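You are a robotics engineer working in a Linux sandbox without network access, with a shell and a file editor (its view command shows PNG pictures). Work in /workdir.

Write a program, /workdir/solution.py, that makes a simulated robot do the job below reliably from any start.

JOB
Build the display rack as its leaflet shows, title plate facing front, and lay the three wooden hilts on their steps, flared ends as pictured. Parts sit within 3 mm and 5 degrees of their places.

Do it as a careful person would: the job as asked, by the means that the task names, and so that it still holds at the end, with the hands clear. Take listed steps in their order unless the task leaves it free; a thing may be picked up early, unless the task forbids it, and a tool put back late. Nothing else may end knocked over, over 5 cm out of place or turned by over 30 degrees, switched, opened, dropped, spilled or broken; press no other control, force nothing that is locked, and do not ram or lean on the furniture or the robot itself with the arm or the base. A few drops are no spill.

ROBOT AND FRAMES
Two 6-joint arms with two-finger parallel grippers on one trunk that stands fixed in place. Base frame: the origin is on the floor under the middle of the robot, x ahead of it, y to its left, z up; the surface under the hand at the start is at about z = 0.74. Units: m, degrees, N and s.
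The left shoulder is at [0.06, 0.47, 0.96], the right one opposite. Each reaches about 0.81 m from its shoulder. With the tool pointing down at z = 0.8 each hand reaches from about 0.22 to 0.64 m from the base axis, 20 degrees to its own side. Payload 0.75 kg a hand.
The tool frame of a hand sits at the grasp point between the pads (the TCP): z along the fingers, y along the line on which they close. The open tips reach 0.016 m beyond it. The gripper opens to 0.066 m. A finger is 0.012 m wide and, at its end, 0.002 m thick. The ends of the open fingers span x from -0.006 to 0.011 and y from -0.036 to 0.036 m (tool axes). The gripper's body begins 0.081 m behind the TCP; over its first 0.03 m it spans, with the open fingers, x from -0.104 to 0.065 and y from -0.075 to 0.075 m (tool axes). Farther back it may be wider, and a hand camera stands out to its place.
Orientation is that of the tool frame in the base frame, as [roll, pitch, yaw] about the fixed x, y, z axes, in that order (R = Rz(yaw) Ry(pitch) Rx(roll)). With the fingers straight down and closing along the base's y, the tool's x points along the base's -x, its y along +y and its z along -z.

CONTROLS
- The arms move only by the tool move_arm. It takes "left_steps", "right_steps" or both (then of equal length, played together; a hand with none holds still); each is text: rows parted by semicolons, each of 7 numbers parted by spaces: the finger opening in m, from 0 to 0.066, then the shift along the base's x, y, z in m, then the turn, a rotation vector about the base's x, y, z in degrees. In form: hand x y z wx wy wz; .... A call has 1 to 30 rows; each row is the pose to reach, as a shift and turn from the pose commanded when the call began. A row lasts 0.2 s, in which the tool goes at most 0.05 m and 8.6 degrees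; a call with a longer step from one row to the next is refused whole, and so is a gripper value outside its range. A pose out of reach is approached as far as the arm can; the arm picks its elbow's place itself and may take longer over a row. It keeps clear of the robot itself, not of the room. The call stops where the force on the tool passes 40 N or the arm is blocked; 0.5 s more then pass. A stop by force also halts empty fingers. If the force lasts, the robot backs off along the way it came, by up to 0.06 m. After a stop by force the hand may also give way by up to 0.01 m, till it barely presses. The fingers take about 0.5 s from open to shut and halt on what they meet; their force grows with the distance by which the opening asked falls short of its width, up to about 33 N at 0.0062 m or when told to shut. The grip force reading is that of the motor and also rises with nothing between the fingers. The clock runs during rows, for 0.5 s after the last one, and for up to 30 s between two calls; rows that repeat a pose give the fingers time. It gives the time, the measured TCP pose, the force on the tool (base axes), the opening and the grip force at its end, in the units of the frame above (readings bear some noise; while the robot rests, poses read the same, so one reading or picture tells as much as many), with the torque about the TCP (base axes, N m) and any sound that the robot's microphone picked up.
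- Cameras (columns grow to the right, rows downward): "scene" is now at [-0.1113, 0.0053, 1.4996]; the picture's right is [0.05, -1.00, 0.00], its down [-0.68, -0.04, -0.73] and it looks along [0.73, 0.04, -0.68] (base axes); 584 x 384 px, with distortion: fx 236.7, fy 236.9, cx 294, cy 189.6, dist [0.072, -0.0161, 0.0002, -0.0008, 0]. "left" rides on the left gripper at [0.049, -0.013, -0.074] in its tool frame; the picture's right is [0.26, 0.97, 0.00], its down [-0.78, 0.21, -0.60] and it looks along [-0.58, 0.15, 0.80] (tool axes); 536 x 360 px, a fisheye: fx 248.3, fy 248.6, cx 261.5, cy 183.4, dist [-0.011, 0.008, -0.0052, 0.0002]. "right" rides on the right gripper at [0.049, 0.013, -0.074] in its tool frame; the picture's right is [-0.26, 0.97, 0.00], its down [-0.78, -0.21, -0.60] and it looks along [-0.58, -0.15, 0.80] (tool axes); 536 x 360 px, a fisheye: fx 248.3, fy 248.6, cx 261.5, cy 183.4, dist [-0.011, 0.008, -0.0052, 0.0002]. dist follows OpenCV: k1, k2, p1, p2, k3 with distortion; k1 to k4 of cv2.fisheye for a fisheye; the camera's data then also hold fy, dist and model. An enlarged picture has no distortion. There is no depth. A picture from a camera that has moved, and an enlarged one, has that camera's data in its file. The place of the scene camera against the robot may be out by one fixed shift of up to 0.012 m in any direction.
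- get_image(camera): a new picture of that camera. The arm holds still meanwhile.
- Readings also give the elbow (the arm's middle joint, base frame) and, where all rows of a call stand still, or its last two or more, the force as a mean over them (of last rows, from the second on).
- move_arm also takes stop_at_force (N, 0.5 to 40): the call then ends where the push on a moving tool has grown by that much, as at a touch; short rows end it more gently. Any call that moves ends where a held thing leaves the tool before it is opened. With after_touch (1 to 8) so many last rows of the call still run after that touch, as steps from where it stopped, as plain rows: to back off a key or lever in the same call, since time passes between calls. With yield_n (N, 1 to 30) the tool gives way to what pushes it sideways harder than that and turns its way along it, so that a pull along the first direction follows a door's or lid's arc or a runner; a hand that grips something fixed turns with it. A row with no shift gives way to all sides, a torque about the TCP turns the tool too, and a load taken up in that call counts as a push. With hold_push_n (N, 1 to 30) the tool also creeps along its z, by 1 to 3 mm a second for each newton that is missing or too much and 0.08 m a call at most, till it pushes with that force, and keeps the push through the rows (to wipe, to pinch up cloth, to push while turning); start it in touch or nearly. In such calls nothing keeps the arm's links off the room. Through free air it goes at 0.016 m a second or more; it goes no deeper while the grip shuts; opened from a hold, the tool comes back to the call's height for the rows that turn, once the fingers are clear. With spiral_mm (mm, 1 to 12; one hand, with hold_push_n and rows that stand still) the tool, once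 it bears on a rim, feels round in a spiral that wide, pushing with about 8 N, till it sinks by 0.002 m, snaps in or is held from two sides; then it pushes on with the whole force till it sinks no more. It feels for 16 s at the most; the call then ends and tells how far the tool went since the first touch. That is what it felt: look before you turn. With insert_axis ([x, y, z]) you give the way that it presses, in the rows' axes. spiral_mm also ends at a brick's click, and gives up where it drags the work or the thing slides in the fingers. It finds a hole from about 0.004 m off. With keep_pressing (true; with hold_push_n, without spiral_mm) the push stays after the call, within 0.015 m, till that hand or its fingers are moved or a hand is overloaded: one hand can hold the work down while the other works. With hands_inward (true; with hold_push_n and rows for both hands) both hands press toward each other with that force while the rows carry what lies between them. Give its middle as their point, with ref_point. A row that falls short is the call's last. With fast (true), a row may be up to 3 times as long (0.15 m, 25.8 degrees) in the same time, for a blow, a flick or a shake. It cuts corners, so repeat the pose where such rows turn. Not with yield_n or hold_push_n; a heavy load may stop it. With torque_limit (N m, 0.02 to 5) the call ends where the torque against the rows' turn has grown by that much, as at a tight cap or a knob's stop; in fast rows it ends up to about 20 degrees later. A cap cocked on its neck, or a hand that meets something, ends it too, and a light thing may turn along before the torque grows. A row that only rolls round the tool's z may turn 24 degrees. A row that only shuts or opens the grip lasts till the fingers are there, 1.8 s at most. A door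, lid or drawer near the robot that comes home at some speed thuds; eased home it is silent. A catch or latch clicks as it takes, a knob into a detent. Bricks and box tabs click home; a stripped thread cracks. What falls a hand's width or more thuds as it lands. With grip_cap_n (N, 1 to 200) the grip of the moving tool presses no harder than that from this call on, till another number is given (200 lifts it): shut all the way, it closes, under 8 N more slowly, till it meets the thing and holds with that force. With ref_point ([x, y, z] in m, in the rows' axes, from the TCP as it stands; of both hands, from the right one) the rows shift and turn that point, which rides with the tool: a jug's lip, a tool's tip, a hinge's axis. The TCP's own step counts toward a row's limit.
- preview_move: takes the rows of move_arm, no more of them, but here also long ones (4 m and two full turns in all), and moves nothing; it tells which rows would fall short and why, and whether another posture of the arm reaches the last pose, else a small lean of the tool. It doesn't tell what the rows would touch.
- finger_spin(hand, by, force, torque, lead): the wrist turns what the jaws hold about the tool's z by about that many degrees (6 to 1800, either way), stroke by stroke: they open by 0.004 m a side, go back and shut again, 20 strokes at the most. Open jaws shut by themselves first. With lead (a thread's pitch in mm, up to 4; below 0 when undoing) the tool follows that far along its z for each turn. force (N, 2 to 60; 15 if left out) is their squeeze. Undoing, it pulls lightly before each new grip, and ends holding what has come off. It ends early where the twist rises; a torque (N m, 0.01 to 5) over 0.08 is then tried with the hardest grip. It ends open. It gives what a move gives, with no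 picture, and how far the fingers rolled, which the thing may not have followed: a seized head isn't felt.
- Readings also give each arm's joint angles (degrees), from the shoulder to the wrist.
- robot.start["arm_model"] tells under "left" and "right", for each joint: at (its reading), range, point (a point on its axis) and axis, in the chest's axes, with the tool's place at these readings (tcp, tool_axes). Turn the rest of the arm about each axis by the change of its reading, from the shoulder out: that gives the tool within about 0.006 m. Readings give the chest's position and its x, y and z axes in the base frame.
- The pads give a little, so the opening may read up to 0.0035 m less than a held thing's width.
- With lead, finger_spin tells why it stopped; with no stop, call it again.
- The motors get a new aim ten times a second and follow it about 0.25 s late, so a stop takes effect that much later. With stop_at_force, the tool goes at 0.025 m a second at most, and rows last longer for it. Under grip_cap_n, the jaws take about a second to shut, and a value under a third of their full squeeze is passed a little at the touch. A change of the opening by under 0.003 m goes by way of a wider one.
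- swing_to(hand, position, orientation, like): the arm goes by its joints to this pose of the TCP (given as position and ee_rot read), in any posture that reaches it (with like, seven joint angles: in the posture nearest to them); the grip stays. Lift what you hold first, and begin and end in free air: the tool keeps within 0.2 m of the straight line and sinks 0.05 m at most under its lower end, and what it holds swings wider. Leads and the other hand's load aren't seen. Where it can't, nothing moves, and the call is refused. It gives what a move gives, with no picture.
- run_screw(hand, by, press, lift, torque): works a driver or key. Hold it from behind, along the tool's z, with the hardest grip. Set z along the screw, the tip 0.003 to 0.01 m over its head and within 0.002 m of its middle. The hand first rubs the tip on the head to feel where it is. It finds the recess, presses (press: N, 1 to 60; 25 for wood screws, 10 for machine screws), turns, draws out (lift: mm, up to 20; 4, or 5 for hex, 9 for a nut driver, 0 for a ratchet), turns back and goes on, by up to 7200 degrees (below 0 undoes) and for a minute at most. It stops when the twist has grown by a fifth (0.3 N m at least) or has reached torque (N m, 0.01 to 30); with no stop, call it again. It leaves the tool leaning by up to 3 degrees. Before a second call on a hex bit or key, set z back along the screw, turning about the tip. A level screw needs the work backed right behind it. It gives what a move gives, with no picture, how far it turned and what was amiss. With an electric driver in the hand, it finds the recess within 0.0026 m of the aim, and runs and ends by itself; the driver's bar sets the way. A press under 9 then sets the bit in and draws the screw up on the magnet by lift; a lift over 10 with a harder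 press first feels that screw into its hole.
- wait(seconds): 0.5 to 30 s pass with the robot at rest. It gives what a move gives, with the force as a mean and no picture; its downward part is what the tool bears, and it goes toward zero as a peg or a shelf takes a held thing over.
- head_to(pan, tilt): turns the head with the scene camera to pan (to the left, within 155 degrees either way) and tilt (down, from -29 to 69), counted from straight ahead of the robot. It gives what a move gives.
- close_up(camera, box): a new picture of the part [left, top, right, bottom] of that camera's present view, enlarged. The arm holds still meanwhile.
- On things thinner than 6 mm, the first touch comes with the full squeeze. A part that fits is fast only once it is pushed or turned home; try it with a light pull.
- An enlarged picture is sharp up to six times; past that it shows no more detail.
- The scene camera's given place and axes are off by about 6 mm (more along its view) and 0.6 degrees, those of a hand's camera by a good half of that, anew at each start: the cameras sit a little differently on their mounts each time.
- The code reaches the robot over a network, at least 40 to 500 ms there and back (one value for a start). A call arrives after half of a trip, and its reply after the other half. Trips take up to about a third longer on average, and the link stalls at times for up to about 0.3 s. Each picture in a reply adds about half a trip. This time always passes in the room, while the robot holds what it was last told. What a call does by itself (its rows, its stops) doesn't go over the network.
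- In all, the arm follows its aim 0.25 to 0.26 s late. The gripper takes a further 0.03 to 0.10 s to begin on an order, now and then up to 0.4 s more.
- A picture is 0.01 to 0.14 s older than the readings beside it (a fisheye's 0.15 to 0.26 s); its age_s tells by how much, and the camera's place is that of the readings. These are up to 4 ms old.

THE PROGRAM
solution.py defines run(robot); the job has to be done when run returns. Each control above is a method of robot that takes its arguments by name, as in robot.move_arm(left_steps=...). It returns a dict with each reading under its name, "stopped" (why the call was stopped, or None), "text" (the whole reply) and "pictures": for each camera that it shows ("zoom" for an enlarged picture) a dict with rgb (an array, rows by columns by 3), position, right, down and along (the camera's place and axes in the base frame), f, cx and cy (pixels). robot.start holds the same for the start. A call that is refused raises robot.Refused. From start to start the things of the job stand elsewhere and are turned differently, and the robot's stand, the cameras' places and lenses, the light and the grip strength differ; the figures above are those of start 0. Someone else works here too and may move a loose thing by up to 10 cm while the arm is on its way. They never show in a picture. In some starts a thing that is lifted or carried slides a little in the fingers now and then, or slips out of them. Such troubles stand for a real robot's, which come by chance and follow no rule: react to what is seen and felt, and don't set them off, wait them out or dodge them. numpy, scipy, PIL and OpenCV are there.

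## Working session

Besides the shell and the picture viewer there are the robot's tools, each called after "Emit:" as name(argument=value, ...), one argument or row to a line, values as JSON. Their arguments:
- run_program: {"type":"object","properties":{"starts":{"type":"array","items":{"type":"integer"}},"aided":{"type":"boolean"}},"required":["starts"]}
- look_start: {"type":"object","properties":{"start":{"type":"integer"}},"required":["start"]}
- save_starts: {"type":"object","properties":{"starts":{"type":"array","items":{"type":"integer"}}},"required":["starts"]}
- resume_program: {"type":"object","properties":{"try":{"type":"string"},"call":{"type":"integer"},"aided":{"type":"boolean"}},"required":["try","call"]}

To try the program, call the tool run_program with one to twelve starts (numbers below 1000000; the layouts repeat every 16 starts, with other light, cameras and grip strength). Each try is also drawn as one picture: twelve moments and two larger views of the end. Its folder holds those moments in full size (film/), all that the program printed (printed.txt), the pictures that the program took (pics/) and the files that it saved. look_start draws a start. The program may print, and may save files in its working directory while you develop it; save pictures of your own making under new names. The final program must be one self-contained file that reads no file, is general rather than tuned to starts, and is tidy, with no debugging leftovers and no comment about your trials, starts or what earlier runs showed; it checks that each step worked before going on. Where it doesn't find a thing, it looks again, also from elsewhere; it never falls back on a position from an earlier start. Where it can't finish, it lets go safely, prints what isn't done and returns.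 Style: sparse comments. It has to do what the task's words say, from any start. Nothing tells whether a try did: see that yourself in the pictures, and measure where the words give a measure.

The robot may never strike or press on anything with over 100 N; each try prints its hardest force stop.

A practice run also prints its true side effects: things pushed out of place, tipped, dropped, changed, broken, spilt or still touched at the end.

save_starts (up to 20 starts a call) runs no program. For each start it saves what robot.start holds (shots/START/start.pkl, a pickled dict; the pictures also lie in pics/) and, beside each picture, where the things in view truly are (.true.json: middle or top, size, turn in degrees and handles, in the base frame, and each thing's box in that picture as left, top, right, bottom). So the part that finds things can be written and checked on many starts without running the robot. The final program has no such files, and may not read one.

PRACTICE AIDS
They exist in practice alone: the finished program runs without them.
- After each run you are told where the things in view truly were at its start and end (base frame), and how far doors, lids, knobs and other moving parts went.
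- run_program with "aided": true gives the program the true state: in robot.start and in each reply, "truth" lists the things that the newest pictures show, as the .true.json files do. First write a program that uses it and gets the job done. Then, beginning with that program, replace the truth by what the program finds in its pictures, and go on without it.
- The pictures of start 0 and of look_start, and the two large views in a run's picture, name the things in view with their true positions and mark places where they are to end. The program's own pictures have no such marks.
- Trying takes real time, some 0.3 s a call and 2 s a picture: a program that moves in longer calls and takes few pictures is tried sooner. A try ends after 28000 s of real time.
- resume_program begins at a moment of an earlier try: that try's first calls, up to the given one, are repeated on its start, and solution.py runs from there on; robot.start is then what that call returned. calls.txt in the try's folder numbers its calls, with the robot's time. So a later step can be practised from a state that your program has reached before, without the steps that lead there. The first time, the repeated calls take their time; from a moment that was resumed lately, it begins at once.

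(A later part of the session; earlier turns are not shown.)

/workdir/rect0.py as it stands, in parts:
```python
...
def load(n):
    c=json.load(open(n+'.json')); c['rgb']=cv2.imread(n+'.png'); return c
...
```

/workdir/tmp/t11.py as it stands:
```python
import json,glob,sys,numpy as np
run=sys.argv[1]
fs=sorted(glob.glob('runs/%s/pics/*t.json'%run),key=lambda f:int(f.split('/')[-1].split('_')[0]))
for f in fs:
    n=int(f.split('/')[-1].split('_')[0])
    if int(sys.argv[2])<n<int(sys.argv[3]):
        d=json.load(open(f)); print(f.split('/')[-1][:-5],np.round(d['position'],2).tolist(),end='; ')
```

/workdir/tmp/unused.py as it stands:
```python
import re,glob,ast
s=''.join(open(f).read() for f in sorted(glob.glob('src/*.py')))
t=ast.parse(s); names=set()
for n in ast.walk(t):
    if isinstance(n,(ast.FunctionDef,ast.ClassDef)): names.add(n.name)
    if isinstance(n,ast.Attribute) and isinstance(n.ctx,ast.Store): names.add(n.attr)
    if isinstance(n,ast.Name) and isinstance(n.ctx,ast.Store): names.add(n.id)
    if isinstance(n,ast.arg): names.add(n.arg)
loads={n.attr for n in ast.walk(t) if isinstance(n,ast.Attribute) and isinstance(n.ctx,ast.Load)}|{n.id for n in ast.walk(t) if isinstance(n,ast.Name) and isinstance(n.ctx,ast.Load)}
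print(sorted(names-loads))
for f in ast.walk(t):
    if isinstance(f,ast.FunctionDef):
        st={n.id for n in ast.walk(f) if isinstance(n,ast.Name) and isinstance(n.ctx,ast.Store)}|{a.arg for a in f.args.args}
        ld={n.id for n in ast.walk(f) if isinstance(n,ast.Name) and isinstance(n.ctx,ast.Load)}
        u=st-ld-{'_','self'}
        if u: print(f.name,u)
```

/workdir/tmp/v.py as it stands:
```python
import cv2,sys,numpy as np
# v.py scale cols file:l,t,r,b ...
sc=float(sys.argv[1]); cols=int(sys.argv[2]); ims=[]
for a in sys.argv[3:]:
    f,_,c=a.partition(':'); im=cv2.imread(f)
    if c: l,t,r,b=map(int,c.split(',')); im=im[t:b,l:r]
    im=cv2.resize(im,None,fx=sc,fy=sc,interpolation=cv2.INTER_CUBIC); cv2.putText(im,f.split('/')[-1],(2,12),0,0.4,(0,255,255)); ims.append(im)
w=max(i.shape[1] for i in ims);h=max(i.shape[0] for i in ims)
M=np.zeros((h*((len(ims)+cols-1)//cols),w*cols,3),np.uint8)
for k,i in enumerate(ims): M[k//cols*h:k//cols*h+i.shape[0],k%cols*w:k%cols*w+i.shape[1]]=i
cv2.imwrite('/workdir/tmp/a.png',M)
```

```bash
cd /workdir && ./py tmp/unused.py; cp solution.py tmp/final_c.py; rm -rf tmp/src_final_c; cp -r src tmp/src_final_c
```

```text
['_', '__len__', 'run']
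stage {'parts'}
bars {'T'}
met {'part', 'slack'}
```

Emit:
run_program(
  starts=[110,126],
)

```text
start 110: the program ran to its end; ended at 1143 s after 810 calls; force stops 0; side effects: none; picture: runs/036_start110/film.png
truly, at the start (base frame, m): stepped upright middle [0.513, 0.175, 0.805], turned -90.0 degrees; stepped upright middle [0.513, 0.245, 0.805], turned -90.0 degrees; oak tie rail middle [0.657, -0.338, 0.759], turned 18.0 degrees; locking peg middle [0.629, 0.228, 0.782], turned -59.0 degrees; locking peg middle [0.401, 0.264, 0.782], turned 13.0 degrees; hilt saddle middle [0.302, 0.115, 0.767], turned 137.0 degrees; hilt saddle middle [0.446, 0.21, 0.767], turned -83.0 degrees; hilt saddle middle [0.328, 0.339, 0.767], turned 101.0 degrees; hilt saddle middle [0.629, 0.334, 0.767], turned -22.0 degrees; hilt saddle middle [0.476, 0.406, 0.756], turned 180.0 degrees; hilt saddle middle [0.355, 0.397, 0.755], turned -88.0 degrees; brass title plate middle [0.303, -0.04, 0.767], turned -90.0 degrees; cream wooden hilt middle [0.408, -0.35, 0.774], turned -90.0 degrees; red wooden hilt middle [0.483, -0.35, 0.774], turned -90.0 degrees; brown wooden hilt middle [0.333, -0.35, 0.774], turned -90.0 degrees; walnut plinth middle [0.455, -0.04, 0.761], turned -90.0 degrees
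truly, at the end (base frame, m): stepped upright middle [0.469, 0.03, 0.808], turned -90.0 degrees; stepped upright middle [0.469, -0.109, 0.808], turned -90.0 degrees; oak tie rail middle [0.516, -0.04, 0.817], turned 90.0 degrees; locking peg middle [0.516, 0.051, 0.834], turned -92.0 degrees; locking peg middle [0.516, -0.131, 0.834], turned 27.0 degrees; hilt saddle middle [0.518, -0.109, 0.865], turned 90.0 degrees; hilt saddle middle [0.419, -0.109, 0.805], turned 90.0 degrees; hilt saddle middle [0.469, -0.109, 0.835], turned 90.0 degrees; hilt saddle middle [0.469, 0.031, 0.835], turned -90.0 degrees; hilt saddle middle [0.419, 0.03, 0.805], turned 90.0 degrees; hilt saddle middle [0.518, 0.03, 0.865], turned 89.0 degrees; brass title plate middle [0.372, -0.04, 0.778], turned -90.0 degrees; cream wooden hilt middle [0.419, -0.041, 0.826], turned -90.0 degrees; red wooden hilt middle [0.469, -0.04, 0.856], turned -90.0 degrees; brown wooden hilt middle [0.518, -0.04, 0.886], turned -90.0 degrees
The rack is built.

start 126: the program ran to its end; ended at 1344 s after 864 calls; force stops 0; side effects: none; picture: runs/036_start126/film.png
truly, at the start (base frame, m): stepped upright middle [0.513, 0.175, 0.805], turned -90.0 degrees; stepped upright middle [0.513, 0.245, 0.805], turned -90.0 degrees; oak tie rail middle [0.657, -0.338, 0.759], turned 18.0 degrees; locking peg middle [0.629, 0.228, 0.782], turned -59.0 degrees; locking peg middle [0.401, 0.264, 0.782], turned 13.0 degrees; hilt saddle middle [0.302, 0.115, 0.767], turned 137.0 degrees; hilt saddle middle [0.446, 0.21, 0.767], turned -83.0 degrees; hilt saddle middle [0.328, 0.339, 0.767], turned 101.0 degrees; hilt saddle middle [0.629, 0.334, 0.767], turned -22.0 degrees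; hilt saddle middle [0.476, 0.406, 0.756], turned 180.0 degrees; hilt saddle middle [0.355, 0.397, 0.755], turned -88.0 degrees; brass title plate middle [0.303, -0.04, 0.767], turned -90.0 degrees; cream wooden hilt middle [0.408, -0.35, 0.774], turned -90.0 degrees; red wooden hilt middle [0.483, -0.35, 0.774], turned -90.0 degrees; brown wooden hilt middle [0.333, -0.35, 0.774], turned -90.0 degrees; walnut plinth middle [0.455, -0.04, 0.761], turned -90.0 degrees
truly, at the end (base frame, m): stepped upright middle [0.469, 0.03, 0.808], turned -90.0 degrees; stepped upright middle [0.469, -0.11, 0.808], turned -90.0 degrees; oak tie rail middle [0.516, -0.041, 0.817], turned 90.0 degrees; locking peg middle [0.516, 0.05, 0.834], turned -92.0 degrees; locking peg middle [0.516, -0.132, 0.834], turned -120.0 degrees; hilt saddle middle [0.519, -0.11, 0.865], turned 90.0 degrees; hilt saddle middle [0.419, -0.111, 0.805], turned 90.0 degrees; hilt saddle middle [0.469, -0.11, 0.835], turned 90.0 degrees; hilt saddle middle [0.469, 0.03, 0.835], turned -90.0 degrees; hilt saddle middle [0.419, 0.029, 0.805], turned 90.0 degrees; hilt saddle middle [0.519, 0.03, 0.865], turned 90.0 degrees; brass title plate middle [0.373, -0.04, 0.778], turned -90.0 degrees; cream wooden hilt middle [0.419, -0.042, 0.826], turned -90.0 degrees; red wooden hilt middle [0.469, -0.041, 0.856], turned -90.0 degrees; brown wooden hilt middle [0.519, -0.041, 0.886], turned -90.0 degrees
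The rack is built.
```

```bash
cd /workdir; cmp solution.py tmp/final_c.py && cmp solution.py runs/036_start126/solution.py && echo same; grep -nE "open\(|imwrite|pickle|truth|\.save\(" solution.py; F=$(./py - <<'E'
import glob,json
for r in ('035_start105','035_start106','035_start108','035_start111','035_start112','036_start110','036_start126'):
    fs=sorted(glob.glob('runs/%s/pics/*_zoom.json'%r),key=lambda f:int(f.split('/')[-1].split('_')[0]))
    print([f for f in fs if json.load(open(f))['position'][2]>1.4][-2][:-4]+'png')
E
); echo $F; rm -f tmp/a.png; ./py tmp/v.py 0.8 3 $F; for r in runs/034_* runs/035_* runs/036_*; do echo "== $r"; uniq -c $r/printed.txt | cut -c1-130; done; ./py tmp/t11.py 036_start110 380 760 | tr ';' '\n' | grep -E "left \[0\.3[0-9], 0\.(3[5-9]|4)"; echo; ./py tmp/t11.py 036_start126 380 800 | tr ';' '\n' | grep -E "left \[0\.3[0-9], 0\.(3[5-9]|4)"
```

```text
same
1603:    def reopen(self):
2632:        part = goal.reopen()
runs/035_start105/pics/1145_zoom.png runs/035_start106/pics/834_zoom.png runs/035_start108/pics/904_zoom.png runs/035_start111/pics/868_zoom.png runs/035_start112/pics/811_zoom.png runs/036_start110/pics/858_zoom.png runs/036_start126/pics/915_zoom.png
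== runs/034_start107
      4 right peg: the peg wasn't caught
      1 left saddle of step 3: the saddle doesn't go in
      1 The rack is built.
== runs/034_start109
      1 cream hilt: the right arm was stopped: stopped in row 2 (right hand): the held thing left the tool; the commanded pose is 
      1 red hilt: the right arm was stopped: stopped in row 1 (right hand): the held thing left the tool; the commanded pose is no
      1 The rack is built.
== runs/034_start114
      1 right peg: the peg wasn't caught
      1 The rack is built.
== runs/034_start115
      1 The rack is built.
== runs/035_start105
      1 right peg: the peg wasn't caught
      1 left saddle of step 2: the right arm doesn't reach the place
      1 The rack is built.
== runs/035_start106
      1 The rack is built.
== runs/035_start108
      1 The rack is built.
== runs/035_start110
      9 left saddle of step 1: no saddle is to be found
      1 Stopped: the left saddle of step 1 isn't in place. Not done: left saddle of step 1, title plate, cream hilt, red hilt, bro
== runs/035_start111
      1 right upright: the left arm was stopped: stopped in row 5 (left hand): the held thing left the tool; the commanded pose is
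      1 The rack is built.
== runs/035_start112
      1 The rack is built.
== runs/036_start110
      1 The rack is built.
== runs/036_start126
      1 The rack is built.
 560_left [0.34, 0.37, 0.9]
 570_left [0.34, 0.37, 0.9]
 572_left [0.34, 0.39, 0.88]
 579_left [0.34, 0.4, 0.93]

 571_left [0.35, 0.37, 0.9]
 573_left [0.34, 0.39, 0.88]
 581_left [0.34, 0.39, 0.93]
```

View /workdir/tmp/a.png

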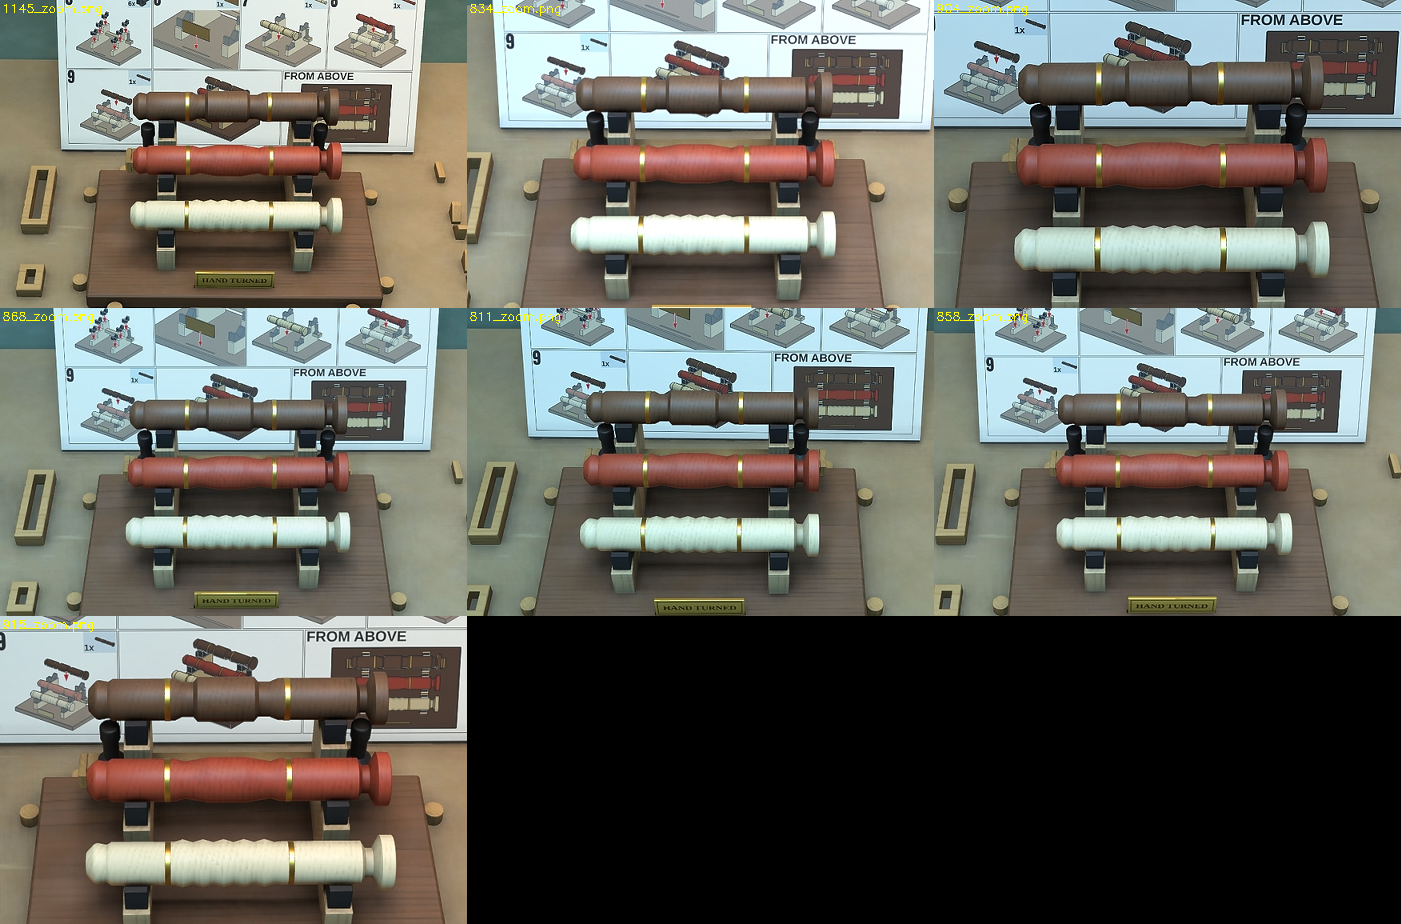

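View /workdir/runs/036_start126/film.png

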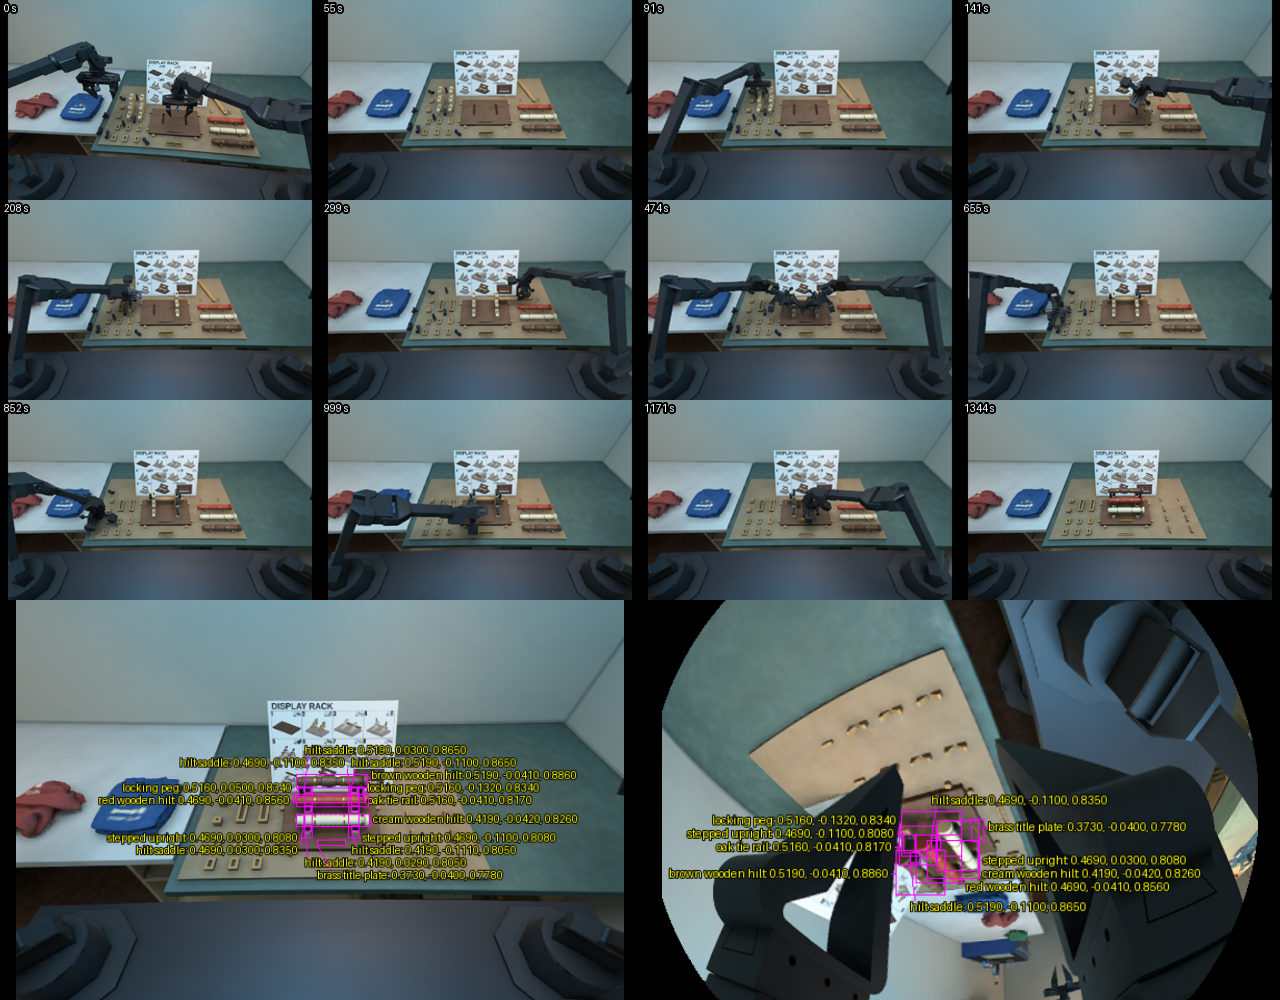

